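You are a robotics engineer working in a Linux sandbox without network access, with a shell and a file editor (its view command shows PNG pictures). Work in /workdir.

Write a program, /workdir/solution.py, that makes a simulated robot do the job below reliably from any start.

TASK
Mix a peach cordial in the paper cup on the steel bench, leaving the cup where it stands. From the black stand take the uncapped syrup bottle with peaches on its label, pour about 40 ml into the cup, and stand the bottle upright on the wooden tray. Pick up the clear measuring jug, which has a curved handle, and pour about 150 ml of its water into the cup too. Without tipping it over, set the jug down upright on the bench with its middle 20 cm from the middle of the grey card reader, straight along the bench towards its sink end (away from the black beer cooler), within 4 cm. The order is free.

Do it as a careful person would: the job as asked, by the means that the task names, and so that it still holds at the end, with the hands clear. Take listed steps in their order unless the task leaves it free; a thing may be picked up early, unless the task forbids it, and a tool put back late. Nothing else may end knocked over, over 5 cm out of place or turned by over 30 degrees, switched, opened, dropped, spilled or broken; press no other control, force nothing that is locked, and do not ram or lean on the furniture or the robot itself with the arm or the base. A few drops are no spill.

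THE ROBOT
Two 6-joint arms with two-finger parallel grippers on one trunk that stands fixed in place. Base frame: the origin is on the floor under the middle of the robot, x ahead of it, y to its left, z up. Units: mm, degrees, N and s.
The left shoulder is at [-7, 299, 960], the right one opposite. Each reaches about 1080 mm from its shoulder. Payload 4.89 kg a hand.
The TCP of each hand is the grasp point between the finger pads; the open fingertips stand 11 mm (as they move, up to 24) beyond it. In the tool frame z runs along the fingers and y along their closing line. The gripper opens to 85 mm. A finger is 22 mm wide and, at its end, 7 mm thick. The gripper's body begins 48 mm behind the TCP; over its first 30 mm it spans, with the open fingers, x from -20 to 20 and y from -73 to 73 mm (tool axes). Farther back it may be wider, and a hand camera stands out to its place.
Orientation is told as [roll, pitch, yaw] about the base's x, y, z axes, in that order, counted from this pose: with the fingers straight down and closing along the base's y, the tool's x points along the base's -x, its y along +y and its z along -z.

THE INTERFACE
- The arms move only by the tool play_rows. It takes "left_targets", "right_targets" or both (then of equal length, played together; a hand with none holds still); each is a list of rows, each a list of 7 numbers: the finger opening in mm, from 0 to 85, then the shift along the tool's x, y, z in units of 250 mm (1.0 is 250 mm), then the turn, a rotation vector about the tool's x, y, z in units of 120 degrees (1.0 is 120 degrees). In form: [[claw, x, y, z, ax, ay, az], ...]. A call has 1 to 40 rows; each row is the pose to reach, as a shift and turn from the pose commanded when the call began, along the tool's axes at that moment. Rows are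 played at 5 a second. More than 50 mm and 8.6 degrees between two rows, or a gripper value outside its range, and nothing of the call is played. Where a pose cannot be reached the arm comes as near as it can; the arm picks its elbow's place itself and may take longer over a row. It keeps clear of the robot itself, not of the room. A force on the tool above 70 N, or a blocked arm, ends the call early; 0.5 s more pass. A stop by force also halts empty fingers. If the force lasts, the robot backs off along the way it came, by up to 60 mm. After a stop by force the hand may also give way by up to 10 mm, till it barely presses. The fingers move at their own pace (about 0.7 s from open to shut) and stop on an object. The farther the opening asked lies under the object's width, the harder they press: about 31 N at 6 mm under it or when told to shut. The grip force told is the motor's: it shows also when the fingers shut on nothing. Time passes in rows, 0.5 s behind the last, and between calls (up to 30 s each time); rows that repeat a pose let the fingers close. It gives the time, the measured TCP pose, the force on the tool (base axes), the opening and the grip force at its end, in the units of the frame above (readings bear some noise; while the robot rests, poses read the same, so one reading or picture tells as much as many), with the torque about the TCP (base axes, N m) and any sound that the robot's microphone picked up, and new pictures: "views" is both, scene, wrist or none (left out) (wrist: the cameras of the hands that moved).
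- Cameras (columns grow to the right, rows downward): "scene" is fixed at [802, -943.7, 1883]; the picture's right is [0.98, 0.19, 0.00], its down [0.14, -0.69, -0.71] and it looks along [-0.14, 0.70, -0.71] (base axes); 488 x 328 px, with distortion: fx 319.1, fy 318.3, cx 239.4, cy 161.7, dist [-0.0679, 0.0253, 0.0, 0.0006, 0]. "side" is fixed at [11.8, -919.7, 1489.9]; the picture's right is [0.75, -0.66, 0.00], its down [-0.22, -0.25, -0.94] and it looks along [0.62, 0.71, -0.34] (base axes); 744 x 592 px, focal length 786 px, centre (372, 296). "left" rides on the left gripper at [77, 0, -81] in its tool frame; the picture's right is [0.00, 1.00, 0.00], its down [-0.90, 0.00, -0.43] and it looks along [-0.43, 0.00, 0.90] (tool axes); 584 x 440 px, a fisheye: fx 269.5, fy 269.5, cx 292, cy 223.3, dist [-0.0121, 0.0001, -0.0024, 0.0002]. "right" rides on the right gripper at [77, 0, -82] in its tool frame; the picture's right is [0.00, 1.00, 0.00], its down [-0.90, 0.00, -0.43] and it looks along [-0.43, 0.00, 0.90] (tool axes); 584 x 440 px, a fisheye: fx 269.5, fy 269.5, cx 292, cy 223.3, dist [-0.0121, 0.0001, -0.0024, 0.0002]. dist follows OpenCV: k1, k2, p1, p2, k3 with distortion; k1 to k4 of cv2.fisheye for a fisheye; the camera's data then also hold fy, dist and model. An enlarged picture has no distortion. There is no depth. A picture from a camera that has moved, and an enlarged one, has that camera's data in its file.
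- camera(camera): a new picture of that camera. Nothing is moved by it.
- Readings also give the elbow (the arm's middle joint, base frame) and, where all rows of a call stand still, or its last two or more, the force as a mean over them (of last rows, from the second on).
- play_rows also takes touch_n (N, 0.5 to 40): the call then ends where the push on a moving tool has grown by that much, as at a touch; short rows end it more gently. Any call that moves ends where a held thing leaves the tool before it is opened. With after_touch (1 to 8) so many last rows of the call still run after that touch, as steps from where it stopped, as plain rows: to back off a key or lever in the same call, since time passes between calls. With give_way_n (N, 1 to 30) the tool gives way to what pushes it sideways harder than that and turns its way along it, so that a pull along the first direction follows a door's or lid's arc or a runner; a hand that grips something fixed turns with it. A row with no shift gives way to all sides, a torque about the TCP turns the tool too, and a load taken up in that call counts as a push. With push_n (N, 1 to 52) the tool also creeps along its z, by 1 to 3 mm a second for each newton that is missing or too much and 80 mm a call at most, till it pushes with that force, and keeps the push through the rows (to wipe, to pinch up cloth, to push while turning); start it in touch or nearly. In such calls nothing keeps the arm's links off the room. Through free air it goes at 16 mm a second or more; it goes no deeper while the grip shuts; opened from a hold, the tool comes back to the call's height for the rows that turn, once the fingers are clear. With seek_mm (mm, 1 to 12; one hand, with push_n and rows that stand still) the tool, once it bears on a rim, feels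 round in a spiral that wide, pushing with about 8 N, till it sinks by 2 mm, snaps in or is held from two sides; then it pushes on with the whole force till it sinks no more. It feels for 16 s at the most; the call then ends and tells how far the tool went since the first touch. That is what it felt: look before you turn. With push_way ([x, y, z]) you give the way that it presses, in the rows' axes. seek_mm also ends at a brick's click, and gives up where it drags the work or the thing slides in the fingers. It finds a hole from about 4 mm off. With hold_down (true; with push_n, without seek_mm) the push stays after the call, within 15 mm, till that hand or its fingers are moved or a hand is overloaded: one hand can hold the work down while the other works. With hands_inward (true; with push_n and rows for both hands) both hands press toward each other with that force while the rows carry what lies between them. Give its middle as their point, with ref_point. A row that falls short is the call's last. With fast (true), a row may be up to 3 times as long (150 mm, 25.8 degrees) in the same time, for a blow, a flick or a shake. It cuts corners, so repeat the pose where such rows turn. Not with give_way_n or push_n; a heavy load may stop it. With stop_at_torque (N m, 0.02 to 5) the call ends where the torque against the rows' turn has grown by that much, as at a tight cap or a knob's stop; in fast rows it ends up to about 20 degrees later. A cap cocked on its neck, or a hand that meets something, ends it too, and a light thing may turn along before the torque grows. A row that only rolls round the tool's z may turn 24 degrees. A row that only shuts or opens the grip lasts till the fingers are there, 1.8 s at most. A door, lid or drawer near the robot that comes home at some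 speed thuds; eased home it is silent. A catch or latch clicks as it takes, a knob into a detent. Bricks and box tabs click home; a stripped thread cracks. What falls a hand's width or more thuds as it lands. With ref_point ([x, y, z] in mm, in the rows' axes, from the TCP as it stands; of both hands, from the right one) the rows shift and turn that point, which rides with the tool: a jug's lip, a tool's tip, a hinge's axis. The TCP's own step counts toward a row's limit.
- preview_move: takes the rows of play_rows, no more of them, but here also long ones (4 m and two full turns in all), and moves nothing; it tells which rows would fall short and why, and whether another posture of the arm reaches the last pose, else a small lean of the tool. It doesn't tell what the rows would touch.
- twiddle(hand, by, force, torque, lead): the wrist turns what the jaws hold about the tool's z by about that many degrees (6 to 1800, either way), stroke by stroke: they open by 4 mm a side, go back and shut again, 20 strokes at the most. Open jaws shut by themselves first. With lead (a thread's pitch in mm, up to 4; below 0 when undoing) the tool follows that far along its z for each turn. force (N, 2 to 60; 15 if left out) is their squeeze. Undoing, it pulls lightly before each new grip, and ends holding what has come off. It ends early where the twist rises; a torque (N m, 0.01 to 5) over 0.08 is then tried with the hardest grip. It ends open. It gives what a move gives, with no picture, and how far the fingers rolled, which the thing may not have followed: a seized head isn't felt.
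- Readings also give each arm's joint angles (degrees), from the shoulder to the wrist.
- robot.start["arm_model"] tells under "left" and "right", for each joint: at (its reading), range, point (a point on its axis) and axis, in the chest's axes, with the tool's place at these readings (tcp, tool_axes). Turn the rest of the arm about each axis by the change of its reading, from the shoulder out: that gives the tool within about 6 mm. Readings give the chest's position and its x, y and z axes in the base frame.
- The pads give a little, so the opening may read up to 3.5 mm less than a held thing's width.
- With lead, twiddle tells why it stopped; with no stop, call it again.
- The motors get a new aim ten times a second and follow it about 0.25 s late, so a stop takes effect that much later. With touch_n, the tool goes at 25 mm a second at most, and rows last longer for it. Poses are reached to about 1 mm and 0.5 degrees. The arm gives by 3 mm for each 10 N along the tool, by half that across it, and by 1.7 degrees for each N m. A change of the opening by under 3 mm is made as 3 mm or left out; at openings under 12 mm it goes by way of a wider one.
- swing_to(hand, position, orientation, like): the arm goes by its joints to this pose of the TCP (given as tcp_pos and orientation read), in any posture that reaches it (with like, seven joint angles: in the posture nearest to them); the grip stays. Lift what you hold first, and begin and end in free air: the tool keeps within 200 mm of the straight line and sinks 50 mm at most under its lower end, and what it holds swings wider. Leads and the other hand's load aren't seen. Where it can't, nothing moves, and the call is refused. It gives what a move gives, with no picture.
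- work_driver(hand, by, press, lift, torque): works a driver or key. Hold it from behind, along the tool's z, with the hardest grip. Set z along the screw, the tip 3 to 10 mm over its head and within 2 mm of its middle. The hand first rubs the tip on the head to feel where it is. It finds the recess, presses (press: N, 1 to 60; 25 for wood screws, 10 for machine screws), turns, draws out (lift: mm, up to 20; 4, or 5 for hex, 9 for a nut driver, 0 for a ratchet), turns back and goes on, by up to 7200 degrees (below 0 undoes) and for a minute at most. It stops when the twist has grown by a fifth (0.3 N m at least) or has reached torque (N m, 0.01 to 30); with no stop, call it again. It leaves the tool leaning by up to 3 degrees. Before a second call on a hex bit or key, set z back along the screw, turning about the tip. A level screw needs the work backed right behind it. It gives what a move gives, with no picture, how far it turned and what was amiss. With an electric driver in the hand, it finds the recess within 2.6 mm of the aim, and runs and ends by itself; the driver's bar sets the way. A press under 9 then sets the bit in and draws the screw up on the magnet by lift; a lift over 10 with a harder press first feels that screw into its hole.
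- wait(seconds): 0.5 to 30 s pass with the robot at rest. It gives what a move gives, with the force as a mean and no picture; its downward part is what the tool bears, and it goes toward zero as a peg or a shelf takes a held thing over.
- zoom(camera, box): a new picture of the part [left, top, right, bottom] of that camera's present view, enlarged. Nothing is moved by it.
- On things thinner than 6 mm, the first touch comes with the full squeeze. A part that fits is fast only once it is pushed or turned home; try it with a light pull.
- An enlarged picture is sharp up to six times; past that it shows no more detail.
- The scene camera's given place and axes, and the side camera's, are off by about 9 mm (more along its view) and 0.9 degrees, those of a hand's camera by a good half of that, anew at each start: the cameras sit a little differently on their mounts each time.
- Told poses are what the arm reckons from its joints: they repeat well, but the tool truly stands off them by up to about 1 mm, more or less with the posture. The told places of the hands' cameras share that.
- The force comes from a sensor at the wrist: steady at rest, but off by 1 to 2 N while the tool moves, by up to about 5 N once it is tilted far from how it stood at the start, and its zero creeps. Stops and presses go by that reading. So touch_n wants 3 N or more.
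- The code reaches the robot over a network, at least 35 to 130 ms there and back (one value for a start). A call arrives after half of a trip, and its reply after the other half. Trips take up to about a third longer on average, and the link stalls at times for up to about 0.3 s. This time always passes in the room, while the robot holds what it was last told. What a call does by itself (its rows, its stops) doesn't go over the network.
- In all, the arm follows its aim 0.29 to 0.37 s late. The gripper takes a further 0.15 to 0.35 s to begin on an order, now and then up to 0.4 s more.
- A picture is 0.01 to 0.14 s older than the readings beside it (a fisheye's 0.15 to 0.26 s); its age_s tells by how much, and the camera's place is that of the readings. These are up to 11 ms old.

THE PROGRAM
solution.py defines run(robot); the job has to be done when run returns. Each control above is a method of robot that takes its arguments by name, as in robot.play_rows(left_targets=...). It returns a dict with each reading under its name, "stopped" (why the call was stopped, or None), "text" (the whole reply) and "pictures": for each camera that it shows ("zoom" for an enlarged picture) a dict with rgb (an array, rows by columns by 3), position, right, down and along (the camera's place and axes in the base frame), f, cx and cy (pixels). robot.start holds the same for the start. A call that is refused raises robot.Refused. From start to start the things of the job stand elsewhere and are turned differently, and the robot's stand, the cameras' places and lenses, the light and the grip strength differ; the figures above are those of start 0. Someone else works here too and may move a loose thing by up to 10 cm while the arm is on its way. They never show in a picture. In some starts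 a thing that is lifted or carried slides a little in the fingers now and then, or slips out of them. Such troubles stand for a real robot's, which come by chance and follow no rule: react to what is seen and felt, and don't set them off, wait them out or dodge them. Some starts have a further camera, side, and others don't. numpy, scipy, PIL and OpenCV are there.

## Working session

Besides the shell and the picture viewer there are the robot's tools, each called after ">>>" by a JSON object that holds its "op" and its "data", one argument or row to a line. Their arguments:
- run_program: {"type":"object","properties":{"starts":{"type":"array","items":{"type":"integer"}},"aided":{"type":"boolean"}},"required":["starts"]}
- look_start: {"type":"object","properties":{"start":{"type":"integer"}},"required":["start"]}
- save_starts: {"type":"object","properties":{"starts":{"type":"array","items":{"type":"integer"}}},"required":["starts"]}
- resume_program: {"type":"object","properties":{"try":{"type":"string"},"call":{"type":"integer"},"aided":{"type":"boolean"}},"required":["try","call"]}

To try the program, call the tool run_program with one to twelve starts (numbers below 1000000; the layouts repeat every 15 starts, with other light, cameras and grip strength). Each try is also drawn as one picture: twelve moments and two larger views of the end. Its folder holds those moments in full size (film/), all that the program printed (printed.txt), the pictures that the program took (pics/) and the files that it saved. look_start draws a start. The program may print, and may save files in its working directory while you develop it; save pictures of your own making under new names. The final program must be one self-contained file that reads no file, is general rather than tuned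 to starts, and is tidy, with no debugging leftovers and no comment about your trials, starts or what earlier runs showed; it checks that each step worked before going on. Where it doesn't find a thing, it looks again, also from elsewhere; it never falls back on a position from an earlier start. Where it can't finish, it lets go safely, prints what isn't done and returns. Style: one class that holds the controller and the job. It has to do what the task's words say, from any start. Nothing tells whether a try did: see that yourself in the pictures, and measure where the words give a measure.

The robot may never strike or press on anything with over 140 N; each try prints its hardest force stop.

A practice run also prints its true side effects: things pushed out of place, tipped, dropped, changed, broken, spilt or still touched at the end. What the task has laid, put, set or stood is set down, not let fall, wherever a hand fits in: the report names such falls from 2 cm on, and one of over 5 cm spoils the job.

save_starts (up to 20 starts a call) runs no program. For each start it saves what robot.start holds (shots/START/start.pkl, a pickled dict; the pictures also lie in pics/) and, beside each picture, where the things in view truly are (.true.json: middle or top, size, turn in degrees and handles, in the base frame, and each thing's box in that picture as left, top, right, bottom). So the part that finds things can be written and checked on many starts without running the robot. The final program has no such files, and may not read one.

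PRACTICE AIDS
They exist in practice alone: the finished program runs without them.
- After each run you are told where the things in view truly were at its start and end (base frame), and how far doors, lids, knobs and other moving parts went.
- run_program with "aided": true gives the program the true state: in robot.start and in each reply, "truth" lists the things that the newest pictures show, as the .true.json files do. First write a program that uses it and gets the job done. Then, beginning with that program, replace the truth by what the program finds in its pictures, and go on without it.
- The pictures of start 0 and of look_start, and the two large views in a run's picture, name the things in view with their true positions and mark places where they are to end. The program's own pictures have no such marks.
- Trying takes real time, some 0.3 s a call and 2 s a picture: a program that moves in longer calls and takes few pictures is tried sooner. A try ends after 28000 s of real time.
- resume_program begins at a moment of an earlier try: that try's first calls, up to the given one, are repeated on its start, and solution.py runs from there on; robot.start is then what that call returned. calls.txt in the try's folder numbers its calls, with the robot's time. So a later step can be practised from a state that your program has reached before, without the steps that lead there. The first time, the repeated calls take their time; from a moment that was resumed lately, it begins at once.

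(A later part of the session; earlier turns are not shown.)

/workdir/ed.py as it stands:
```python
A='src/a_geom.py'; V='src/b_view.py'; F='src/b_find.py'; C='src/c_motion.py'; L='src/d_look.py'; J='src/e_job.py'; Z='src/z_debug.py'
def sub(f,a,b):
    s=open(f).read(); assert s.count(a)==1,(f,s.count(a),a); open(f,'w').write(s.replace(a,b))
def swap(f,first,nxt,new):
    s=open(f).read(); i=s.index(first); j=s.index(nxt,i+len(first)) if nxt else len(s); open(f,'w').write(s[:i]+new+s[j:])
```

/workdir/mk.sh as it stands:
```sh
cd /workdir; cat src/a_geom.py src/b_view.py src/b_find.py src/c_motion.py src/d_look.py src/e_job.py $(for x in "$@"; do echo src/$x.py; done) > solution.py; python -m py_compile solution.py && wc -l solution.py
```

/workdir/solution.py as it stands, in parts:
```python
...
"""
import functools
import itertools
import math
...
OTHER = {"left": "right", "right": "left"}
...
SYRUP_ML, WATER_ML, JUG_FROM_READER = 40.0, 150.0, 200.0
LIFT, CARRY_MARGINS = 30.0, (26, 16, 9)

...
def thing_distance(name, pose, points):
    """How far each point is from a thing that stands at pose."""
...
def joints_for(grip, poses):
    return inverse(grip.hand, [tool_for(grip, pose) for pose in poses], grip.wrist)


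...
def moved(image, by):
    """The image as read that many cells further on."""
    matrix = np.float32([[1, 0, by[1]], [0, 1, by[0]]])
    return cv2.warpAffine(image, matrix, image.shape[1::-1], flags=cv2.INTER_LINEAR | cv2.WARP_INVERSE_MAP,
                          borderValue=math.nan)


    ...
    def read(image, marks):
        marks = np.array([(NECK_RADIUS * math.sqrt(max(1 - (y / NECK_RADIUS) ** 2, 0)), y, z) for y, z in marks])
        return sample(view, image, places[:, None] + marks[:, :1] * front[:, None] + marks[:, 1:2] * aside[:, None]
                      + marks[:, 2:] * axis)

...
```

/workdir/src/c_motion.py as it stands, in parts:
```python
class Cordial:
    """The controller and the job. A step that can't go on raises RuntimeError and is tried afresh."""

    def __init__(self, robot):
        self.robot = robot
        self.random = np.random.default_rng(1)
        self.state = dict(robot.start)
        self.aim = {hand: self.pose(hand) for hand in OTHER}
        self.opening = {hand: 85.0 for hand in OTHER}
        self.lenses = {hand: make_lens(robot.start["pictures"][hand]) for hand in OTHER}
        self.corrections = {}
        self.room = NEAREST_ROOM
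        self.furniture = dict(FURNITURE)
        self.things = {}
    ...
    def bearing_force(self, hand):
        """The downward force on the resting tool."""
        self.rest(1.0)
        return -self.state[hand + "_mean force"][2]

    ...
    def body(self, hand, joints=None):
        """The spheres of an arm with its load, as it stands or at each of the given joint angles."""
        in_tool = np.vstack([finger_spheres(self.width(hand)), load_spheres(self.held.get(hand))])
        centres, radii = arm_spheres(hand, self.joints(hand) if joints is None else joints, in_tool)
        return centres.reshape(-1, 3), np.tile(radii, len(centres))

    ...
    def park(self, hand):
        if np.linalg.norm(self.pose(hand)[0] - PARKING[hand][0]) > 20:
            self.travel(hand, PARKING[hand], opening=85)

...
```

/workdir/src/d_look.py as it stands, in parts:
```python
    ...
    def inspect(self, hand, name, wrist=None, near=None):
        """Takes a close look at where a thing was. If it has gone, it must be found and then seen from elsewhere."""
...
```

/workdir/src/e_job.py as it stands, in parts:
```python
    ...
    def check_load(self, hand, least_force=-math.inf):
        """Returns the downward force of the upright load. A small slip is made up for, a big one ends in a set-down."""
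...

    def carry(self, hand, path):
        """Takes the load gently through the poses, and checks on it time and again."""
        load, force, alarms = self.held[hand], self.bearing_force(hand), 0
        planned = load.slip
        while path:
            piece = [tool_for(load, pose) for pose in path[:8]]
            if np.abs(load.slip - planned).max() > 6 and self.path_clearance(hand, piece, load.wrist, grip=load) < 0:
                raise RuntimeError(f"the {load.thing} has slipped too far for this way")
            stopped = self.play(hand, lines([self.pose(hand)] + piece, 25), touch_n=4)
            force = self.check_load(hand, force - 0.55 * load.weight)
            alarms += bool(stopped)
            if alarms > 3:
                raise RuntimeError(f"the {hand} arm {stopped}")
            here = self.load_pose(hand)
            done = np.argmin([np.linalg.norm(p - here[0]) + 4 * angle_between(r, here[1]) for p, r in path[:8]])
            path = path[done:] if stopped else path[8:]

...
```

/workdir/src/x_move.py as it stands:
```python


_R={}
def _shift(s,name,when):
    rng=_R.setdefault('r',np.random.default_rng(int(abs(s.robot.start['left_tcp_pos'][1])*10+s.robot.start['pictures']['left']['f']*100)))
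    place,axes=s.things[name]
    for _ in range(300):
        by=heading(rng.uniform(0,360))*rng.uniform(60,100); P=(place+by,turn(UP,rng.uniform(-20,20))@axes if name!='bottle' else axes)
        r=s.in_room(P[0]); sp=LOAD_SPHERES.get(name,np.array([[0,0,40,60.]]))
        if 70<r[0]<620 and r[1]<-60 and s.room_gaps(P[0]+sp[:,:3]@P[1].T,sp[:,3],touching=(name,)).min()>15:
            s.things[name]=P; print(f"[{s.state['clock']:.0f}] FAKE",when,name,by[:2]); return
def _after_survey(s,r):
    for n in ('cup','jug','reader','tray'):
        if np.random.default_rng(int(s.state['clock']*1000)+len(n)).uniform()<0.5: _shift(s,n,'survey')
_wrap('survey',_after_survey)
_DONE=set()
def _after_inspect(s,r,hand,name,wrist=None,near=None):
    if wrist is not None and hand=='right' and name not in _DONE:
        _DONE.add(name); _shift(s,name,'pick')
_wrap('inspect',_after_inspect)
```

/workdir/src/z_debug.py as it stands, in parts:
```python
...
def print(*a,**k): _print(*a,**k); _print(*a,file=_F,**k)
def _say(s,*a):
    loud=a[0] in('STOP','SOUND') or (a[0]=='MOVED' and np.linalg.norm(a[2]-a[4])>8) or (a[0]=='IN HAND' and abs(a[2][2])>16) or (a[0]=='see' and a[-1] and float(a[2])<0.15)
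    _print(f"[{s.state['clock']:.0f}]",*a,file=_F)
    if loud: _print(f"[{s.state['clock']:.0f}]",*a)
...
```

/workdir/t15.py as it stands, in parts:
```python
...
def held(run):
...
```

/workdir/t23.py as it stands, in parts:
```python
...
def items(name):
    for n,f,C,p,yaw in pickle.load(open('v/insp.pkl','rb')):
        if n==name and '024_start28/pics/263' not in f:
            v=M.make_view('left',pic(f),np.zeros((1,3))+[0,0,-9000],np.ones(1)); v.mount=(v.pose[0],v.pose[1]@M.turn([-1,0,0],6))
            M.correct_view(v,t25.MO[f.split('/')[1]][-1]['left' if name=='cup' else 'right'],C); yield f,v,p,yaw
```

View /workdir/runs/033_start22/film.png

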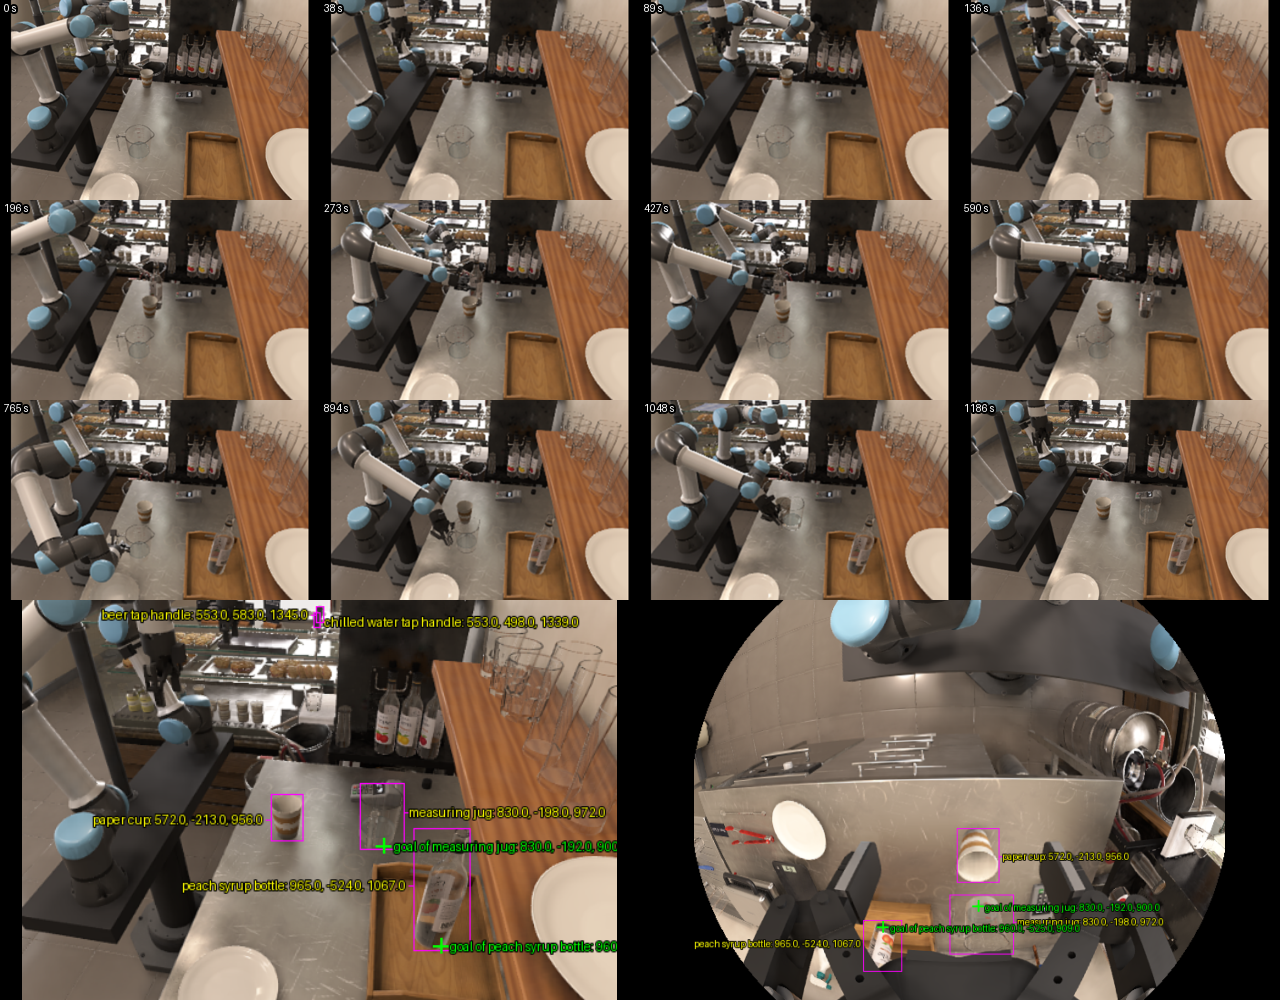

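```bash
cd /workdir && cp -r src /tmp/src_v1 && cp runs/032_start128/solution.py v/solution_v1.py && python - <<'E'
from ed import *
sub(A,"import functools\n","import contextlib\nimport functools\n")
sub(A,"LIFT, CARRY_MARGINS = 30.0, (26, 16, 9)","LIFT, CARRY_MARGINS, FARTHEST_MOVE = 30.0, (26, 16, 9), 100.0")
sub(C,'''    """The controller and the job. A step that can't go on raises RuntimeError and is tried afresh."""''',
'''    """The controller and the job.

    A step that can't go on raises an error and is tried afresh: LookupError where no thing, view or way is found,
    RuntimeError where a move has gone wrong.
    """''')
import re
for f in (C,L,J):
    s=open(f).read()
    s=re.sub(r'raise RuntimeError\((f?"[^"]*(?:no free way|no room|no way|no view|isn\'t found|not found|isn\'t where|can\'t be read))',r'raise LookupError(\1',s)
    open(f,'w').write(s)
sub(J,'''    def carry(self, hand, path):
        """Takes the load gently through the poses, and checks on it time and again."""
        load, force, alarms = self.held[hand], self.bearing_force(hand), 0
        planned = load.slip
''','''    def check_way(self, hand, path):
        """Has the other hand see, where it can, that none of the things near the load's way has been moved."""
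        centres, radii = self.body(hand, joints_for(self.held[hand], path))
        for name, pose in list(self.things.items()):
            if (thing_distance(name, pose, centres) - radii).min() < FARTHEST_MOVE:
                with contextlib.suppress(LookupError):
                    self.inspect(OTHER[hand], name)
                if np.linalg.norm(self.things[name][0] - pose[0]) > 25:
                    raise LookupError(f"the {name} has been moved")
                self.things[name] = pose
        self.park(OTHER[hand])

    def carry(self, hand, path):
        """Takes the load gently through the poses, and checks on it time and again."""
        load, alarms = self.held[hand], 0
        planned = load.slip
        self.check_way(hand, path)
        force = self.check_load(hand)
''')
E
grep -n "raise " src/c_motion.py src/d_look.py src/e_job.py | cut -c1-170; sed -n 40,80p t4.py
```

```text
src/c_motion.py:94:            raise RuntimeError(f"the {hand} arm {stopped}")
src/c_motion.py:96:            raise RuntimeError(f"the {hand} hand has lost its hold")
src/c_motion.py:177:            raise LookupError(f"the {hand} hand has no room where it should go")
src/c_motion.py:189:        raise LookupError(f"there is no free way for the {hand} arm")
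src/c_motion.py:207:            raise RuntimeError(f"the {hand} wrist didn't turn over")
src/d_look.py:78:            raise LookupError("the bench isn't found")
src/d_look.py:87:            raise LookupError("not found: " + ", ".join(sorted(missing)))
src/d_look.py:110:            raise LookupError(f"the {hand} hand has no view of the {name}")
src/d_look.py:131:        raise LookupError(f"the {name} isn't found")
src/d_look.py:146:            raise LookupError(f"the {name} isn't where it was")
src/e_job.py:34:            raise LookupError(f"there is no room to take the {name}")
src/e_job.py:55:            raise RuntimeError(f"the {hand} hand has missed the {name}")
src/e_job.py:75:            raise RuntimeError(f"the {load.thing} has turned in the fingers")
src/e_job.py:96:            raise RuntimeError(f"the {hand} hand has lost the {load.thing}")
src/e_job.py:104:            raise RuntimeError(f"the {load.thing} has slipped in the {hand} hand")
src/e_job.py:115:                    raise LookupError(f"the {name} has been moved")
src/e_job.py:128:                raise RuntimeError(f"the {load.thing} has slipped too far for this way")
src/e_job.py:133:                raise RuntimeError(f"the {hand} arm {stopped}")
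src/e_job.py:161:        raise LookupError(f"there is no way to set the {grip.thing} down")
src/e_job.py:183:            raise RuntimeError(f"the {hand} hand doesn't open")
src/e_job.py:220:            raise LookupError(f"there is no room for the {name} where it should go")
src/e_job.py:288:            raise LookupError(f"there is no way to pour from the {grip.thing}")
src/e_job.py:307:            raise LookupError("the cup isn't where it was")
src/e_job.py:352:                raise LookupError("the level in the cup can't be read")
src/e_job.py:356:        raise RuntimeError(f"the {load.thing} gives no more")
src/e_job.py:390:                raise RuntimeError(f"the {grips[0].thing} stands off its place")
        super().carry(h,poses,*a,**k)
    def stop_pouring(s):
        s.log.append(f"way {s.pouring.way},{s.pouring.spin}"); super().stop_pouring()
    def recover(s,afresh):
        s.f=2*(len(s.held)>0); super().recover(afresh)
if __name__=='__main__':
  jit=int(sys.argv[1])
  for n in map(int,sys.argv[2:]):
    f=Fake(n,M); c=Dry(f); c.n=n; c.log=[]; c.jit=jit and jit*100+n; t=time.time(); print('==',n); c.run(); print('   ',f.rows,'rows',round(time.time()-t),'s',' | '.join(c.log),flush=True)
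```

```bash
cd /workdir && python - <<'E'
from ed import *
sub(A,"import contextlib\n","")
sub(J,'''                with contextlib.suppress(LookupError):
                    self.inspect(OTHER[hand], name)
                if np.linalg.norm(self.things[name][0] - pose[0]) > 25:
                    raise LookupError(f"the {name} has been moved")
                self.things[name] = pose
''','''                try:
                    self.inspect(OTHER[hand], name)
                except LookupError:
                    self.things[name] = pose
                if np.linalg.norm(self.things[name][0] - pose[0]) > 25:
                    raise LookupError(f"the {name} has been moved")
                self.things[name] = pose
''')
s=open('t4.py').read()
s=s.replace("    def stop_pouring(s):","""    def check_way(s,h,p):
        s.cw=True; super().check_way(h,p); s.cw=False
    def inspect(s,h,n,*a):
        try: super().inspect(h,n,*a)
        except LookupError as e:
            s.log.append(f'NO {n}:{str(e)[13:22]}'); raise
        if getattr(s,'cw',0): s.log.append(f'saw {n}')
    def stop_pouring(s):""",1)
open('t4.py','w').write(s)
E
(OMP_NUM_THREADS=1 python t4.py 0 0 1 2 3 4 5 6 7 > /tmp/a.txt 2>&1 & OMP_NUM_THREADS=1 python t4.py 0 8 9 10 11 12 13 14 > /tmp/b.txt 2>&1; wait); cat /tmp/a.txt /tmp/b.txt | sed -E 's/\| put [^|]*//g; s/\| way [^|]*//g; s/carry[0-9]*z[0-9]*/C/g; s/ \| / /g' | grep -v "^Done" | cut -c1-260
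```

```text
== 0
    1019 rows 31 s C saw cup saw cup C saw cup saw jug saw tray saw reader C saw cup saw tray saw reader saw bottle C saw cup saw tray saw reader saw bottle 
== 1
    911 rows 24 s C saw cup saw cup saw reader C saw cup saw jug NO tray: has no v saw reader C saw cup saw tray saw reader C saw cup saw tray saw reader 
== 2
    948 rows 37 s C saw cup C saw cup saw jug saw tray saw reader C saw cup saw tray saw reader saw bottle C saw cup saw tray saw reader 
== 3
    950 rows 20 s C saw cup saw cup saw reader C saw cup saw jug saw tray saw reader C saw cup saw reader C saw cup saw reader 
== 4
    1123 rows 34 s C saw cup saw cup C saw cup saw jug saw tray C saw tray C saw cup saw tray C saw cup saw tray saw reader 
== 5
    883 rows 27 s C saw cup saw cup saw reader C saw cup saw jug saw tray saw reader C saw cup saw reader C saw cup saw reader 
== 6
    947 rows 22 s C saw reader C saw cup saw jug saw reader C saw cup saw jug saw tray saw reader C saw cup saw reader C saw cup saw reader 
== 7
    922 rows 21 s C saw reader C saw cup saw reader C saw cup saw jug saw tray saw reader C saw cup C saw cup saw tray saw reader 
== 8
    905 rows 36 s C saw reader C saw cup saw reader C saw cup saw jug saw tray C saw cup C saw cup saw reader 
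== 9
    960 rows 30 s C saw cup C saw cup C saw cup saw jug saw tray saw reader C saw cup saw tray saw reader C saw cup saw tray saw reader 
== 10
    990 rows 41 s C saw reader C saw cup saw jug saw reader C saw cup saw jug saw tray saw reader C saw cup saw tray C saw cup saw tray saw reader 
== 11
    914 rows 20 s C C saw cup saw jug C saw cup saw jug saw tray saw reader C saw cup saw reader C saw cup saw reader 
== 12
    878 rows 25 s C saw cup saw cup saw reader C saw cup saw jug saw tray saw reader C saw cup saw tray saw reader C saw cup saw tray saw reader 
== 13
    1085 rows 30 s C saw cup saw reader C saw cup C saw cup saw jug saw tray C saw tray C saw cup saw tray C saw cup saw reader 
== 14
    814 rows 25 s C C saw cup saw reader C saw cup saw jug saw tray saw reader C saw cup saw reader C saw cup saw reader 
```

```bash
cd /workdir && python - <<'E'
from ed import *
sub(Z," or (a[0]=='see' and a[-1] and float(a[2])<0.15)","")
s=open(Z).read()
s+='''_insp=Cordial.inspect
def _ins(s,h,n,*a):
    t=s.state['clock']; old=s.things[n][0]
    try: _insp(s,h,n,*a)
    except LookupError as e: _say(s,'UNSEEN',h,n,e); raise
    _say(s,'inspected',h,n,f"{s.state['clock']-t:.0f}s",'change',(s.things[n][0]-old)[:2])
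Cordial.inspect=_ins
'''
open(Z,'w').write(s)
s=open('src/x_move.py').read().replace('print(f"[{s.state[\'clock\']:.0f}] FAKE",when,name,by[:2])','_say(s,"FAKE",when,name,by[:2])')
open('src/x_move.py','w').write(s)
E
grep -n FAKE src/x_move.py; sh mk.sh z_debug x_move
```

```text
11:            s.things[name]=P; _say(s,"FAKE",when,name,by[:2]); return
1964 solution.py
```

>>> {"op": "run_program", "data": {
  "starts": [22,33,34,35,23,27],
  "aided": true
}}

```text
start 22: the program ran to its end; ended at 700 s after 461 calls; force stops 0; side effects: none; picture: runs/034_start22/film.png
truly, at the start (base frame, mm): peach syrup bottle middle [766.0, 331.0, 1058.0], turned -48.0 degrees; paper cup middle [531.0, 121.0, 956.0], turned -44.0 degrees; serving tray top [960.0, -525.0, 909.0], turned -90.0 degrees; measuring jug middle [590.0, -496.0, 972.0], turned -174.0 degrees; steel work bench top [770.0, -560.0, 900.0], turned -90.0 degrees; water flow lever middle [586.0, 463.0, 1274.0], turned to 80.0 degrees (shut 0.0, open 90.0); chilled water tap handle middle [553.0, 498.0, 1339.0], turned to 0.0 degrees (shut 0.0, open 48.0)
truly, at the end (base frame, mm): peach syrup bottle middle [935.0, -528.0, 1067.0], turned -107.0 degrees; paper cup middle [531.0, 121.0, 956.0], turned -44.0 degrees; serving tray top [960.0, -525.0, 909.0], turned -90.0 degrees; measuring jug middle [824.0, -184.0, 972.0], turned -179.0 degrees; steel work bench top [770.0, -560.0, 900.0], turned -90.0 degrees; chilled water tap handle middle [553.0, 498.0, 1339.0], turned to 0.0 degrees (shut 0.0, open 48.0); water flow lever middle [586.0, 463.0, 1274.0], turned to 80.0 degrees (shut 0.0, open 90.0); beer tap handle middle [553.0, 583.0, 1345.0], turned to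 0.0 degrees (shut 0.0, open 48.0)
truly, parts that move: water flow lever turns from 0 (shut) to 90 (open) degrees: 80 at the start, 80 to 80 on the way, 80 at the end; chilled water tap handle turns from 0 (shut) to 48 (open) degrees: 0 at the start, 0 to 0 on the way, 0 at the end; beer tap handle turns from 0 (shut) to 48 (open) degrees: 0 at the start, 0 to 0 on the way, 0 at the end; card reader cancel key slides from 0 (shut) to 2 (open) mm: -0 at the start, -0 to -0 on the way, -0 at the end; card reader zero key slides from 0 (shut) to 2 (open) mm: -0 at the start, -0 to -0 on the way, -0 at the end; card reader enter key slides from 0 (shut) to 2 (open) mm: -0 at the start, -0 to -0 on the way, -0 at the end; card reader seven key slides from 0 (shut) to 2 (open) mm: -0 at the start, -0 to -0 on the way, -0 at the end; card reader three key slides from 0 (shut) to 2 (open) mm: -0 at the start, -0 to -0 on the way, -0 at the end
add syrup: the bottle isn't where it was
stand bottle on tray: the jug has been moved
stand bottle on tray: the reader has been moved
stand bottle on tray: the tray has been moved
add water: the jug isn't where it was
Done: 42 ml of syrup and 147 ml of water.

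start 33: the program ran to its end; ended at 271 s after 165 calls; force stops 0; side effects: syrup peach is still touched; picture: runs/034_start33/film.png
truly, at the start (base frame, mm): peach syrup bottle middle [766.0, 431.0, 1058.0], turned -48.0 degrees; paper cup middle [552.0, 240.0, 956.0], turned -124.0 degrees; serving tray top [987.0, -404.0, 909.0], turned 94.0 degrees; measuring jug middle [568.0, -338.0, 972.0], turned 87.0 degrees; steel work bench top [770.0, -460.0, 900.0], turned -90.0 degrees; card reader enter key middle [604.0, -67.0, 925.0], slid to -0.0 (shut 0.0, open 2.0); card reader cancel key middle [604.0, -34.0, 925.0], slid to -0.0 (shut 0.0, open 2.0); card reader nine key middle [621.0, -67.0, 928.0], slid to -0.0 (shut 0.0, open 2.0); card reader zero key middle [604.0, -51.0, 925.0], slid to -0.0 (shut 0.0, open 2.0); card reader seven key middle [621.0, -34.0, 928.0], slid to -0.0 (shut 0.0, open 2.0); card reader six key middle [637.0, -67.0, 931.0], slid to -0.0 (shut 0.0, open 2.0); card reader eight key middle [621.0, -51.0, 928.0], slid to -0.0 (shut 0.0, open 2.0); card reader four key middle [637.0, -34.0, 931.0], slid to -0.0 (shut 0.0, open 2.0); card reader five key middle [637.0, -51.0, 931.0], slid to -0.0 (shut 0.0, open 2.0); card reader three key middle [653.0, -67.0, 934.0], slid to -0.0 (shut 0.0, open 2.0); card reader one key middle [653.0, -34.0, 934.0], slid to -0.0 (shut 0.0, open 2.0)
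truly, at the end (base frame, mm): peach syrup bottle middle [725.0, 210.0, 1087.0], turned -79.0 degrees; paper cup middle [552.0, 240.0, 956.0], turned -124.0 degrees; serving tray top [987.0, -404.0, 909.0], turned 94.0 degrees; measuring jug middle [568.0, -338.0, 972.0], turned 87.0 degrees; steel work bench top [770.0, -460.0, 900.0], turned -90.0 degrees; tall beer glass middle [688.0, 451.0, 979.0], turned 75.0 degrees; strawberry syrup bottle middle [851.0, 432.0, 1058.0], turned -28.0 degrees; card reader one key middle [653.0, -34.0, 934.0], slid to -0.0 (shut 0.0, open 2.0); card reader four key middle [637.0, -34.0, 931.0], slid to -0.0 (shut 0.0, open 2.0); syrup bottle cap middle [851.0, 432.0, 1206.0], turned -28.0 degrees; card reader seven key middle [621.0, -34.0, 928.0], slid to -0.0 (shut 0.0, open 2.0); card reader middle [678.0, -51.0, 926.0], turned -90.0 degrees; card reader two key middle [653.0, -51.0, 934.0], slid to -0.0 (shut 0.0, open 2.0); card reader five key middle [637.0, -51.0, 931.0], slid to -0.0 (shut 0.0, open 2.0); card reader cancel key middle [604.0, -34.0, 925.0], slid to -0.0 (shut 0.0, open 2.0); card reader eight key middle [621.0, -51.0, 928.0], slid to -0.0 (shut 0.0, open 2.0)
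truly, parts that move: card reader enter key slides from 0 (shut) to 2 (open) mm: -0 at the start, -0 to -0 on the way, -0 at the end; card reader cancel key slides from 0 (shut) to 2 (open) mm: -0 at the start, -0 to -0 on the way, -0 at the end; card reader nine key slides from 0 (shut) to 2 (open) mm: -0 at the start, -0 to -0 on the way, -0 at the end; card reader zero key slides from 0 (shut) to 2 (open) mm: -0 at the start, -0 to -0 on the way, -0 at the end; card reader seven key slides from 0 (shut) to 2 (open) mm: -0 at the start, -0 to -0 on the way, -0 at the end; card reader six key slides from 0 (shut) to 2 (open) mm: -0 at the start, -0 to -0 on the way, -0 at the end; card reader eight key slides from 0 (shut) to 2 (open) mm: -0 at the start, -0 to -0 on the way, -0 at the end; card reader four key slides from 0 (shut) to 2 (open) mm: -0 at the start, -0 to -0 on the way, -0 at the end
[84] IN HAND bottle [ -4.9  -0.6 -22. ] tilt 0 told 0 z 28 w 28.0
add syrup: the bottle has slipped in the left hand
add syrup: the bottle isn't where it was
add syrup: the reader has been moved
add syrup: there is no way to pour from the bottle
add syrup: there is no way to set the bottle down
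add syrup: there is no way to pour from the bottle
add syrup: there is no way to pour from the bottle
add syrup: there is no way to pour from the bottle
add syrup: there is no way to set the bottle down
let go: there is no way to set the bottle down
let go: there is no way to set the bottle down
let go: there is no way to set the bottle down
let go: there is no way to set the bottle down
let go: there is no way to set the bottle down
let go: there is no way to set the bottle down
let go: there is no way to set the bottle down
let go: there is no way to set the bottle down
let go: there is no way to set the bottle down
Not done: add syrup, stand bottle on tray, add water, stand jug by reader, clear hands

start 34: the program ran to its end; ended at 758 s after 438 calls; force stops 0; side effects: none; picture: runs/034_start34/film.png
truly, at the start (base frame, mm): peach syrup bottle middle [766.0, 381.0, 1058.0], turned -48.0 degrees; paper cup middle [701.0, 148.0, 956.0], turned -7.0 degrees; serving tray top [960.0, -475.0, 909.0], turned -90.0 degrees; measuring jug middle [617.0, -321.0, 972.0], turned 94.0 degrees; steel work bench top [770.0, -510.0, 900.0], turned -90.0 degrees
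truly, at the end (base frame, mm): peach syrup bottle middle [961.0, -479.0, 1067.0], turned -125.0 degrees; paper cup middle [701.0, 148.0, 956.0], turned -7.0 degrees; serving tray top [960.0, -475.0, 909.0], turned -90.0 degrees; measuring jug middle [952.0, -164.0, 972.0], turned 72.0 degrees; steel work bench top [770.0, -510.0, 900.0], turned -90.0 degrees; chilled water tap handle middle [553.0, 548.0, 1339.0], turned to 0.0 degrees (shut 0.0, open 48.0)
truly, parts that move: chilled water tap handle turns from 0 (shut) to 48 (open) degrees: 0 at the start, 0 to 0 on the way, 0 at the end; water flow lever turns from 0 (shut) to 90 (open) degrees: 80 at the start, 80 to 80 on the way, 80 at the end; card reader cancel key slides from 0 (shut) to 2 (open) mm: -0 at the start, -0 to -0 on the way, -0 at the end; card reader zero key slides from 0 (shut) to 2 (open) mm: -0 at the start, -0 to -0 on the way, -0 at the end; card reader enter key slides from 0 (shut) to 2 (open) mm: -0 at the start, -0 to -0 on the way, -0 at the end; card reader seven key slides from 0 (shut) to 2 (open) mm: -0 at the start, -0 to -0 on the way, -0 at the end; card reader eight key slides from 0 (shut) to 2 (open) mm: -0 at the start, -0 to -0 on the way, -0 at the end; card reader nine key slides from 0 (shut) to 2 (open) mm: -0 at the start, -0 to -0 on the way, -0 at the end
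add syrup: the bottle isn't where it was
stand bottle on tray: the tray has been moved
add water: the jug isn't where it was
Done: 36 ml of syrup and 143 ml of water.

start 35: the program ran to its end; ended at 591 s after 383 calls; force stops 0; side effects: none; picture: runs/034_start35/film.png
truly, at the start (base frame, mm): peach syrup bottle middle [766.0, 381.0, 1058.0], turned -48.0 degrees; paper cup middle [586.0, 190.0, 956.0], turned -82.0 degrees; serving tray top [966.0, -410.0, 909.0], turned -90.0 degrees; measuring jug middle [499.0, -366.0, 972.0], turned -84.0 degrees; steel work bench top [770.0, -510.0, 900.0], turned -90.0 degrees; card reader seven key middle [506.0, -19.0, 928.0], slid to -0.0 (shut 0.0, open 2.0); card reader four key middle [522.0, -19.0, 931.0], slid to -0.0 (shut 0.0, open 2.0); card reader cancel key middle [489.0, -19.0, 925.0], slid to -0.0 (shut 0.0, open 2.0); card reader one key middle [538.0, -19.0, 934.0], slid to -0.0 (shut 0.0, open 2.0); card reader eight key middle [506.0, -36.0, 928.0], slid to -0.0 (shut 0.0, open 2.0); card reader five key middle [522.0, -36.0, 931.0], slid to -0.0 (shut 0.0, open 2.0); card reader zero key middle [489.0, -36.0, 925.0], slid to -0.0 (shut 0.0, open 2.0); card reader two key middle [538.0, -36.0, 934.0], slid to -0.0 (shut 0.0, open 2.0); card reader nine key middle [506.0, -52.0, 928.0], slid to -0.0 (shut 0.0, open 2.0); card reader six key middle [522.0, -52.0, 931.0], slid to -0.0 (shut 0.0, open 2.0); card reader enter key middle [489.0, -52.0, 925.0], slid to -0.0 (shut 0.0, open 2.0)
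truly, at the end (base frame, mm): peach syrup bottle middle [967.0, -409.0, 1067.0], turned -113.0 degrees; paper cup middle [586.0, 190.0, 956.0], turned -82.0 degrees; serving tray top [966.0, -410.0, 909.0], turned -90.0 degrees; measuring jug middle [552.0, -229.0, 972.0], turned 171.0 degrees; steel work bench top [770.0, -510.0, 900.0], turned -90.0 degrees; chilled water tap handle middle [553.0, 548.0, 1339.0], turned to 0.0 degrees (shut 0.0, open 48.0); water flow lever middle [585.0, 513.0, 1274.0], turned to 80.0 degrees (shut 0.0, open 90.0)
truly, parts that move: card reader seven key slides from 0 (shut) to 2 (open) mm: -0 at the start, -0 to -0 on the way, -0 at the end; card reader four key slides from 0 (shut) to 2 (open) mm: -0 at the start, -0 to -0 on the way, -0 at the end; card reader cancel key slides from 0 (shut) to 2 (open) mm: -0 at the start, -0 to -0 on the way, -0 at the end; card reader one key slides from 0 (shut) to 2 (open) mm: -0 at the start, -0 to -0 on the way, -0 at the end; card reader eight key slides from 0 (shut) to 2 (open) mm: -0 at the start, -0 to -0 on the way, -0 at the end; card reader five key slides from 0 (shut) to 2 (open) mm: -0 at the start, -0 to -0 on the way, -0 at the end; card reader zero key slides from 0 (shut) to 2 (open) mm: -0 at the start, -0 to -0 on the way, -0 at the end; card reader two key slides from 0 (shut) to 2 (open) mm: -0 at the start, -0 to -0 on the way, -0 at the end
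add syrup: the bottle isn't where it was
stand bottle on tray: the jug has been moved
add water: the jug isn't where it was
Done: 41 ml of syrup and 148 ml of water.

start 23: the program ran to its end; ended at 678 s after 433 calls; force stops 0; side effects: none; picture: runs/034_start23/film.png
truly, at the start (base frame, mm): peach syrup bottle middle [716.0, 381.0, 1058.0], turned -48.0 degrees; paper cup middle [433.0, -50.0, 956.0], turned -25.0 degrees; serving tray top [925.0, -469.0, 909.0], turned 87.0 degrees; measuring jug middle [603.0, -462.0, 972.0], turned 95.0 degrees; steel work bench top [720.0, -510.0, 900.0], turned -90.0 degrees; card reader enter key middle [531.0, 155.0, 925.0], slid to -0.0 (shut 0.0, open 2.0); card reader nine key middle [548.0, 155.0, 928.0], slid to -0.0 (shut 0.0, open 2.0); card reader eight key middle [548.0, 171.0, 928.0], slid to -0.0 (shut 0.0, open 2.0); card reader six key middle [564.0, 155.0, 931.0], slid to -0.0 (shut 0.0, open 2.0); card reader three key middle [580.0, 155.0, 934.0], slid to -0.0 (shut 0.0, open 2.0); water flow lever middle [535.0, 513.0, 1274.0], turned to 80.0 degrees (shut 0.0, open 90.0); card reader one key middle [580.0, 188.0, 934.0], slid to -0.0 (shut 0.0, open 2.0)
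truly, at the end (base frame, mm): peach syrup bottle middle [951.0, -463.0, 1067.0], turned -115.0 degrees; paper cup middle [433.0, -50.0, 956.0], turned -25.0 degrees; serving tray top [925.0, -469.0, 909.0], turned 87.0 degrees; measuring jug middle [614.0, -23.0, 972.0], turned 82.0 degrees; steel work bench top [720.0, -510.0, 900.0], turned -90.0 degrees; water flow lever middle [535.0, 513.0, 1274.0], turned to 80.0 degrees (shut 0.0, open 90.0); chilled water tap handle middle [503.0, 548.0, 1339.0], turned to 0.0 degrees (shut 0.0, open 48.0); beer tap handle middle [503.0, 633.0, 1345.0], turned to 0.0 degrees (shut 0.0, open 48.0)
truly, parts that move: card reader enter key slides from 0 (shut) to 2 (open) mm: -0 at the start, -0 to -0 on the way, -0 at the end; card reader nine key slides from 0 (shut) to 2 (open) mm: -0 at the start, -0 to -0 on the way, -0 at the end; card reader eight key slides from 0 (shut) to 2 (open) mm: -0 at the start, -0 to -0 on the way, -0 at the end; card reader six key slides from 0 (shut) to 2 (open) mm: -0 at the start, -0 to -0 on the way, -0 at the end; card reader three key slides from 0 (shut) to 2 (open) mm: -0 at the start, -0 to -0 on the way, -0 at the end; water flow lever turns from 0 (shut) to 90 (open) degrees: 80 at the start, 80 to 80 on the way, 80 at the end; card reader one key slides from 0 (shut) to 2 (open) mm: -0 at the start, -0 to -0 on the way, -0 at the end; chilled water tap handle turns from 0 (shut) to 48 (open) degrees: 0 at the start, 0 to 0 on the way, 0 at the end
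add syrup: the reader has been moved
add syrup: the bottle isn't where it was
stand bottle on tray: the jug has been moved
stand bottle on tray: the tray has been moved
add water: the jug isn't where it was
Done: 41 ml of syrup and 149 ml of water.

start 27: the program ran to its end; ended at 633 s after 409 calls; force stops 0; side effects: none; picture: runs/034_start27/film.png
truly, at the start (base frame, mm): peach syrup bottle middle [766.0, 331.0, 1058.0], turned -48.0 degrees; paper cup middle [724.0, 96.0, 956.0], turned -51.0 degrees; serving tray top [884.0, -513.0, 909.0], turned 90.0 degrees; measuring jug middle [516.0, -382.0, 972.0], turned 7.0 degrees; steel work bench top [770.0, -560.0, 900.0], turned -90.0 degrees; card reader cancel key middle [517.0, -42.0, 925.0], slid to -0.0 (shut 0.0, open 2.0); card reader seven key middle [534.0, -42.0, 928.0], slid to -0.0 (shut 0.0, open 2.0); card reader zero key middle [517.0, -58.0, 925.0], slid to -0.0 (shut 0.0, open 2.0); card reader four key middle [550.0, -42.0, 931.0], slid to -0.0 (shut 0.0, open 2.0); card reader eight key middle [534.0, -58.0, 928.0], slid to -0.0 (shut 0.0, open 2.0); card reader enter key middle [517.0, -75.0, 925.0], slid to -0.0 (shut 0.0, open 2.0); card reader five key middle [550.0, -58.0, 931.0], slid to -0.0 (shut 0.0, open 2.0); card reader one key middle [566.0, -42.0, 934.0], slid to -0.0 (shut 0.0, open 2.0); card reader nine key middle [534.0, -75.0, 928.0], slid to -0.0 (shut 0.0, open 2.0); card reader two key middle [566.0, -58.0, 934.0], slid to -0.0 (shut 0.0, open 2.0); card reader six key middle [550.0, -75.0, 931.0], slid to -0.0 (shut 0.0, open 2.0)
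truly, at the end (base frame, mm): peach syrup bottle middle [887.0, -515.0, 1067.0], turned -111.0 degrees; paper cup middle [724.0, 96.0, 956.0], turned -51.0 degrees; serving tray top [884.0, -513.0, 909.0], turned 90.0 degrees; measuring jug middle [599.0, -260.0, 972.0], turned -41.0 degrees; steel work bench top [770.0, -560.0, 900.0], turned -90.0 degrees; chilled water tap handle middle [553.0, 498.0, 1339.0], turned to 0.0 degrees (shut 0.0, open 48.0); water flow lever middle [585.0, 463.0, 1274.0], turned to 80.0 degrees (shut 0.0, open 90.0); beer tap handle middle [553.0, 583.0, 1345.0], turned to 0.0 degrees (shut 0.0, open 48.0)
truly, parts that move: card reader cancel key slides from 0 (shut) to 2 (open) mm: -0 at the start, -0 to -0 on the way, -0 at the end; card reader seven key slides from 0 (shut) to 2 (open) mm: -0 at the start, -0 to -0 on the way, -0 at the end; card reader zero key slides from 0 (shut) to 2 (open) mm: -0 at the start, -0 to -0 on the way, -0 at the end; card reader four key slides from 0 (shut) to 2 (open) mm: -0 at the start, -0 to -0 on the way, -0 at the end; card reader eight key slides from 0 (shut) to 2 (open) mm: -0 at the start, -0 to -0 on the way, -0 at the end; card reader enter key slides from 0 (shut) to 2 (open) mm: -0 at the start, -0 to -0 on the way, -0 at the end; card reader five key slides from 0 (shut) to 2 (open) mm: -0 at the start, -0 to -0 on the way, -0 at the end; card reader one key slides from 0 (shut) to 2 (open) mm: -0 at the start, -0 to -0 on the way, -0 at the end
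add syrup: the bottle isn't where it was
[180] IN HAND bottle [  0.2  -0.  -27.5] tilt 0 told 0 z 30 w 76.8
add syrup: the bottle has slipped in the right hand
[219] IN HAND bottle [  1.1  -0.1 -19.8] tilt 0 told 0 z 30 w 75.1
add syrup: the reader has been moved
add water: the jug isn't where it was
Done: 41 ml of syrup and 146 ml of water.
```

```bash
cd /workdir && cut -c1-200 runs/034_start33/log.txt | head -48; tail -5 runs/034_start33/calls.txt | cut -c1-200; for s in 22 34 35 23 27; do echo "== $s"; grep -E "UNSEEN|inspected" runs/034_start$s/log.txt | awk '{printf "%s %s %s %s %s %s%s%s| ", $1,substr($2,1,3),substr($3,1,1),$4,$5,$7,$8,$9}' | sed 's/ins //g' | cut -c1-1100; echo; done
```

```text
[39] see jug 0.45 [ 567.  -353.4] 87 err [-0.2 -0.7] 0 
[52] inspected right jug 13s change [ 0.4 -0.2]
[58] inspected left cup 3s change [-0.5 -3.5]
[58] room [411. 291.   0.] 0.0 cpu 10
[58] FAKE survey cup [-67.3 -53.7]
[58] FAKE survey jug [14.9 58.6]
[58] FAKE survey reader [-16.3  76.2]
[65] inspected left bottle 7s change [-5.6  2. ]
[74] see bottle 0.82 [767.9 435. ] 0 err [1.9 4. ] 
[82] IN HAND bottle [-4.6 -1.   0. ] tilt 0 told 0 z 0 w 30.8
[84] IN HAND bottle [ -4.9  -0.6 -22. ] tilt 0 told 0 z 28 w 28.0
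[86] SLID bottle [-22.5   0. ]
[87] IN HAND bottle [-5.6 -0.7 -0.2] tilt 0 told 0 z 7 w 28.0
[92] release left [768.2 435.6 900.3] 28.0
add syrup: the bottle has slipped in the left hand
[104] inspected left bottle 6s change [-2.4 -1.6]
[125] picked bottle left w 30.8 N 6.3
[142] carried 9.0/-0 9.0/-0 8.4/-0
[150] touch [1.2, 2.6, -4.8] z 1
[152] release left [726.6 212.1 900.6] 30.8
[177] inspected right bottle 15s change [-2. -4.]
[177] FAKE pick bottle [ 68.2 -12.3]
[180] see bottle 0.12 [785.4 199.2] 0 err [60.4 -9.8] REJECTED
add syrup: the bottle isn't where it was
[184] see bottle 0.40 [779.6 195.4] 0 err [ 54.6 -13.6] REJECTED
[184] see bottle 0.38 [779.2 195.4] 0 err [ 54.2 -13.6] REJECTED
[184] see bottle 0.51 [724.2 207.6] 0 err [-0.8 -1.4] 
[187] inspected right bottle 7s change [-68.2  12.2]
[207] picked bottle right w 74.8 N 6.9
[211] see cup 0.00  REJECTED
[211] see cup 0.15 [536.9 234.8] 0 err [-15.1  -5.2] REJECTED
[211] see cup 0.66 [554.9 242.8] 0 err [2.9 2.8] 
[211] see cup 0.82 [554.1 243.2] 0 err [2.1 3.2] 
[215] see cup 0.75 [555.5 242.7] 0 err [3.5 2.7] 
[215] inspected left cup 8s change [69.6 55.1]
[222] see cup 0.81 [554.1 243. ] 0 err [2.1 3. ] 
[222] inspected left cup 4s change [-1.5  0.3]
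[226] see reader 0.47 [667.7  -9.8] 28 REJECTED
[226] see reader 0.47 [667.7  -9.8] 28 REJECTED
[226] see reader 0.57 [692.7 241.2] 156 
[232] inspected left reader 10s change [132. 176.]
add syrup: the reader has been moved
[239] inspected left cup 4s change [-2.  -1.8]
add syrup: there is no way to pour from the bottle
add syrup: there is no way to set the bottle down
[249] see cup 0.85 [554.9 242.7] 0 err [2.9 2.7] 
[249] inspected left cup 4s change [1.3 1.7]
add syrup: there is no way to pour from the bottle
161 265.2 s camera
162 267.8 s play_rows
163 268.9 s wait
164 269.0 s zoom
165 271.2 s play_rows
== 22
[51] r jug 13s [0.51.2]| [57] l cup 3s [-0.40.1]| [64] l bottle 7s [-10.48.]| [134] r bottle 14s [0.40.8]| [146] r bottle 9s [67.833.4]| [176] l cup 8s [-36.275.4]| [183] l cup 5s [-0.50.1]| [202] UNS l reader the isn'tfound| [280] l cup 7s [1.30.7]| [291] l jug 10s [-29.-61.]| [304] l cup 7s [1.80.6]| [310] l jug 6s [-0.3-0.]| [316] l reader 6s [13.93.]| [331] l cup 7s [1.1.3]| [339] l jug 8s [-0.6-0.7]| [344] l reader 5s [1.-3.]| [352] l tray 8s [66.8-23.7]| [365] l cup 6s [1.30.9]| [370] l jug 5s [0.1-0.1]| [375] l reader 5s [1.-1.]| [380] l tray 5s [-2.30.4]| [460] r tray 8s [4.8-1.1]| [464] r bottle 4s [-1.2-4.4]| [479] r jug 15s [1.4-2.7]| [492] r jug 9s [-85.719.]| [515] l cup 4s [0.8-0.3]| [522] l cup 4s [0.0.3]| [626] l cup 4s [1.10.6]| [630] l reader 4s [1.-3.]| [634] l tray 4s [-2.8-5.7]| [692] r reader 5s [-3.-5.]| [695] r jug 4s [2.34.8]| 

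== 34
[49] r jug 10s [0.20.1]| [56] l cup 4s [-0.80.2]| [63] l bottle 7s [-4.85.2]| [90] r cup 6s [-3.2.7]| [156] r bottle 14s [-5.61.2]| [171] r bottle 10s [-79.-0.2]| [201] l cup 6s [-2.11.7]| [211] l cup 6s [1.6-2.3]| [286] l cup 6s [2.5-0.7]| [293] l jug 8s [0.8-0.9]| [297] l tray 4s [-43.3-59.1]| [313] l cup 9s [1.3-1.2]| [319] l jug 6s [0.6-0.9]| [323] l tray 4s [-0.2-3.2]| [407] r tray 3s [-6.4-0.6]| [411] r bottle 3s [-5.2-0.8]| [420] r jug 10s [-2.-1.2]| [436] r jug 12s [-33.469.5]| [464] l tray 9s [1.6-3.3]| [512] r jug 14s [1.62.1]| [534] l cup 4s [2.50.9]| [541] l cup 4s [0.1-0.3]| [546] l tray 5s [7.2-1.6]| [663] l cup 4s [1.40.7]| [667] l reader 3s [7.-1.]| [671] l tray 4s [8.1-4.4]| [747] r reader 5s [3.3.]| [750] r jug 4s [0.9-0.1]| 

== 35
[50] r jug 13s [0.40.3]| [55] l cup 3s [2.9-0.4]| [62] l bottle 7s [-3.62.8]| [130] r bottle 15s [0.83.6]| [143] r bottle 10s [80.214.2]| [169] l cup 7s [58.627.8]| [176] l cup 4s [1.11.2]| [179] l reader 3s [7.5.]| [243] l cup 6s [3.23.5]| [252] l jug 9s [-6.60.5]| [263] l cup 6s [4.80.7]| [268] l jug 5s [-0.3-1.1]| [272] l reader 4s [5.3.]| [278] l tray 7s [-7.6-7.2]| [353] r tray 3s [-2.3-2.5]| [357] r bottle 3s [-1.6-0.4]| [372] r jug 15s [0.9-1.1]| [383] r jug 8s [-2.4-92.6]| [406] l cup 4s [3.53.6]| [413] l cup 4s [0.4-4.7]| [417] l reader 4s [5.3.]| [522] l cup 4s [4.30.7]| [526] l reader 4s [5.1.]| [585] r reader 5s [7.1.]| [589] r jug 3s [0.37.5]| 

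== 23
[50] r jug 13s [0.90.3]| [57] l cup 4s [0.20.4]| [65] l bottle 8s [-3.62.]| [91] r reader 6s [7.93.]| [105] r reader 7s [-1.-1.]| [169] r bottle 14s [-0.-2.4]| [180] r bottle 8s [25.72.6]| [208] l cup 7s [-74.2-6.6]| [216] l cup 5s [-1.50.6]| [220] UNS l jug the handhasno| [299] l cup 7s [1.2.7]| [310] l jug 11s [-26.7-62.7]| [326] l cup 7s [0.82.6]| [332] l jug 6s [-0.10.6]| [335] l tray 3s [71.78.8]| [349] l cup 6s [0.82.8]| [355] l jug 6s [-0.41.5]| [358] l tray 3s [0.2-8.2]| [420] r tray 3s [-1.5-13.2]| [423] r bottle 3s [-2.-1.6]| [430] r jug 8s [-2.2-2.4]| [445] r jug 11s [-45.7-79.2]| [468] l cup 4s [2.1.8]| [474] l cup 4s [0.20.1]| [583] l cup 4s [0.61.7]| [586] l reader 3s [3.1.]| [661] r reader 4s [-1.-1.]| [666] r jug 5s [4.5-1.5]| 

== 27
[49] r jug 10s [0.7-0.| [55] l cup 4s [-0.2-2.5]| [61] l bottle 6s [-7.26.4]| [87] r cup 6s [-0.72.3]| [151] r bottle 14s [-1.60.8]| [162] r bottle 7s [43.-62.2]| [200] r bottle 3s [0.4-0.8]| [226] l cup 4s [0.60.2]| [234] l cup 5s [-0.50.1]| [237] l reader 3s [-27.-55.]| [242] l cup 3s [-0.90.6]| [251] l cup 5s [1.3-1.3]| [254] l reader 3s [-3.1.]| [322] l cup 9s [3.22.5]| [328] l jug 6s [-1.30.7]| [333] l reader 5s [-1.1.]| [339] l tray 6s [-2.93.4]| [401] r tray 3s [-3.91.2]| [404] r bottle 3s [0.4-0.8]| [421] r jug 16s [0.7-0.6]| [432] r jug 8s [-29.592.4]| [454] l cup 4s [3.11.5]| [462] l cup 5s [0.60.4]| [465] l reader 3s [1.1.]| [471] l tray 6s [2.12.3]| [573] l cup 5s [4.71.5]| [576] l reader 3s [1.-5.]| [582] l tray 6s [0.7-3.| [626] r reader 5s [1.-5.]| [630] r jug 4s [1.22.4]| 
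```

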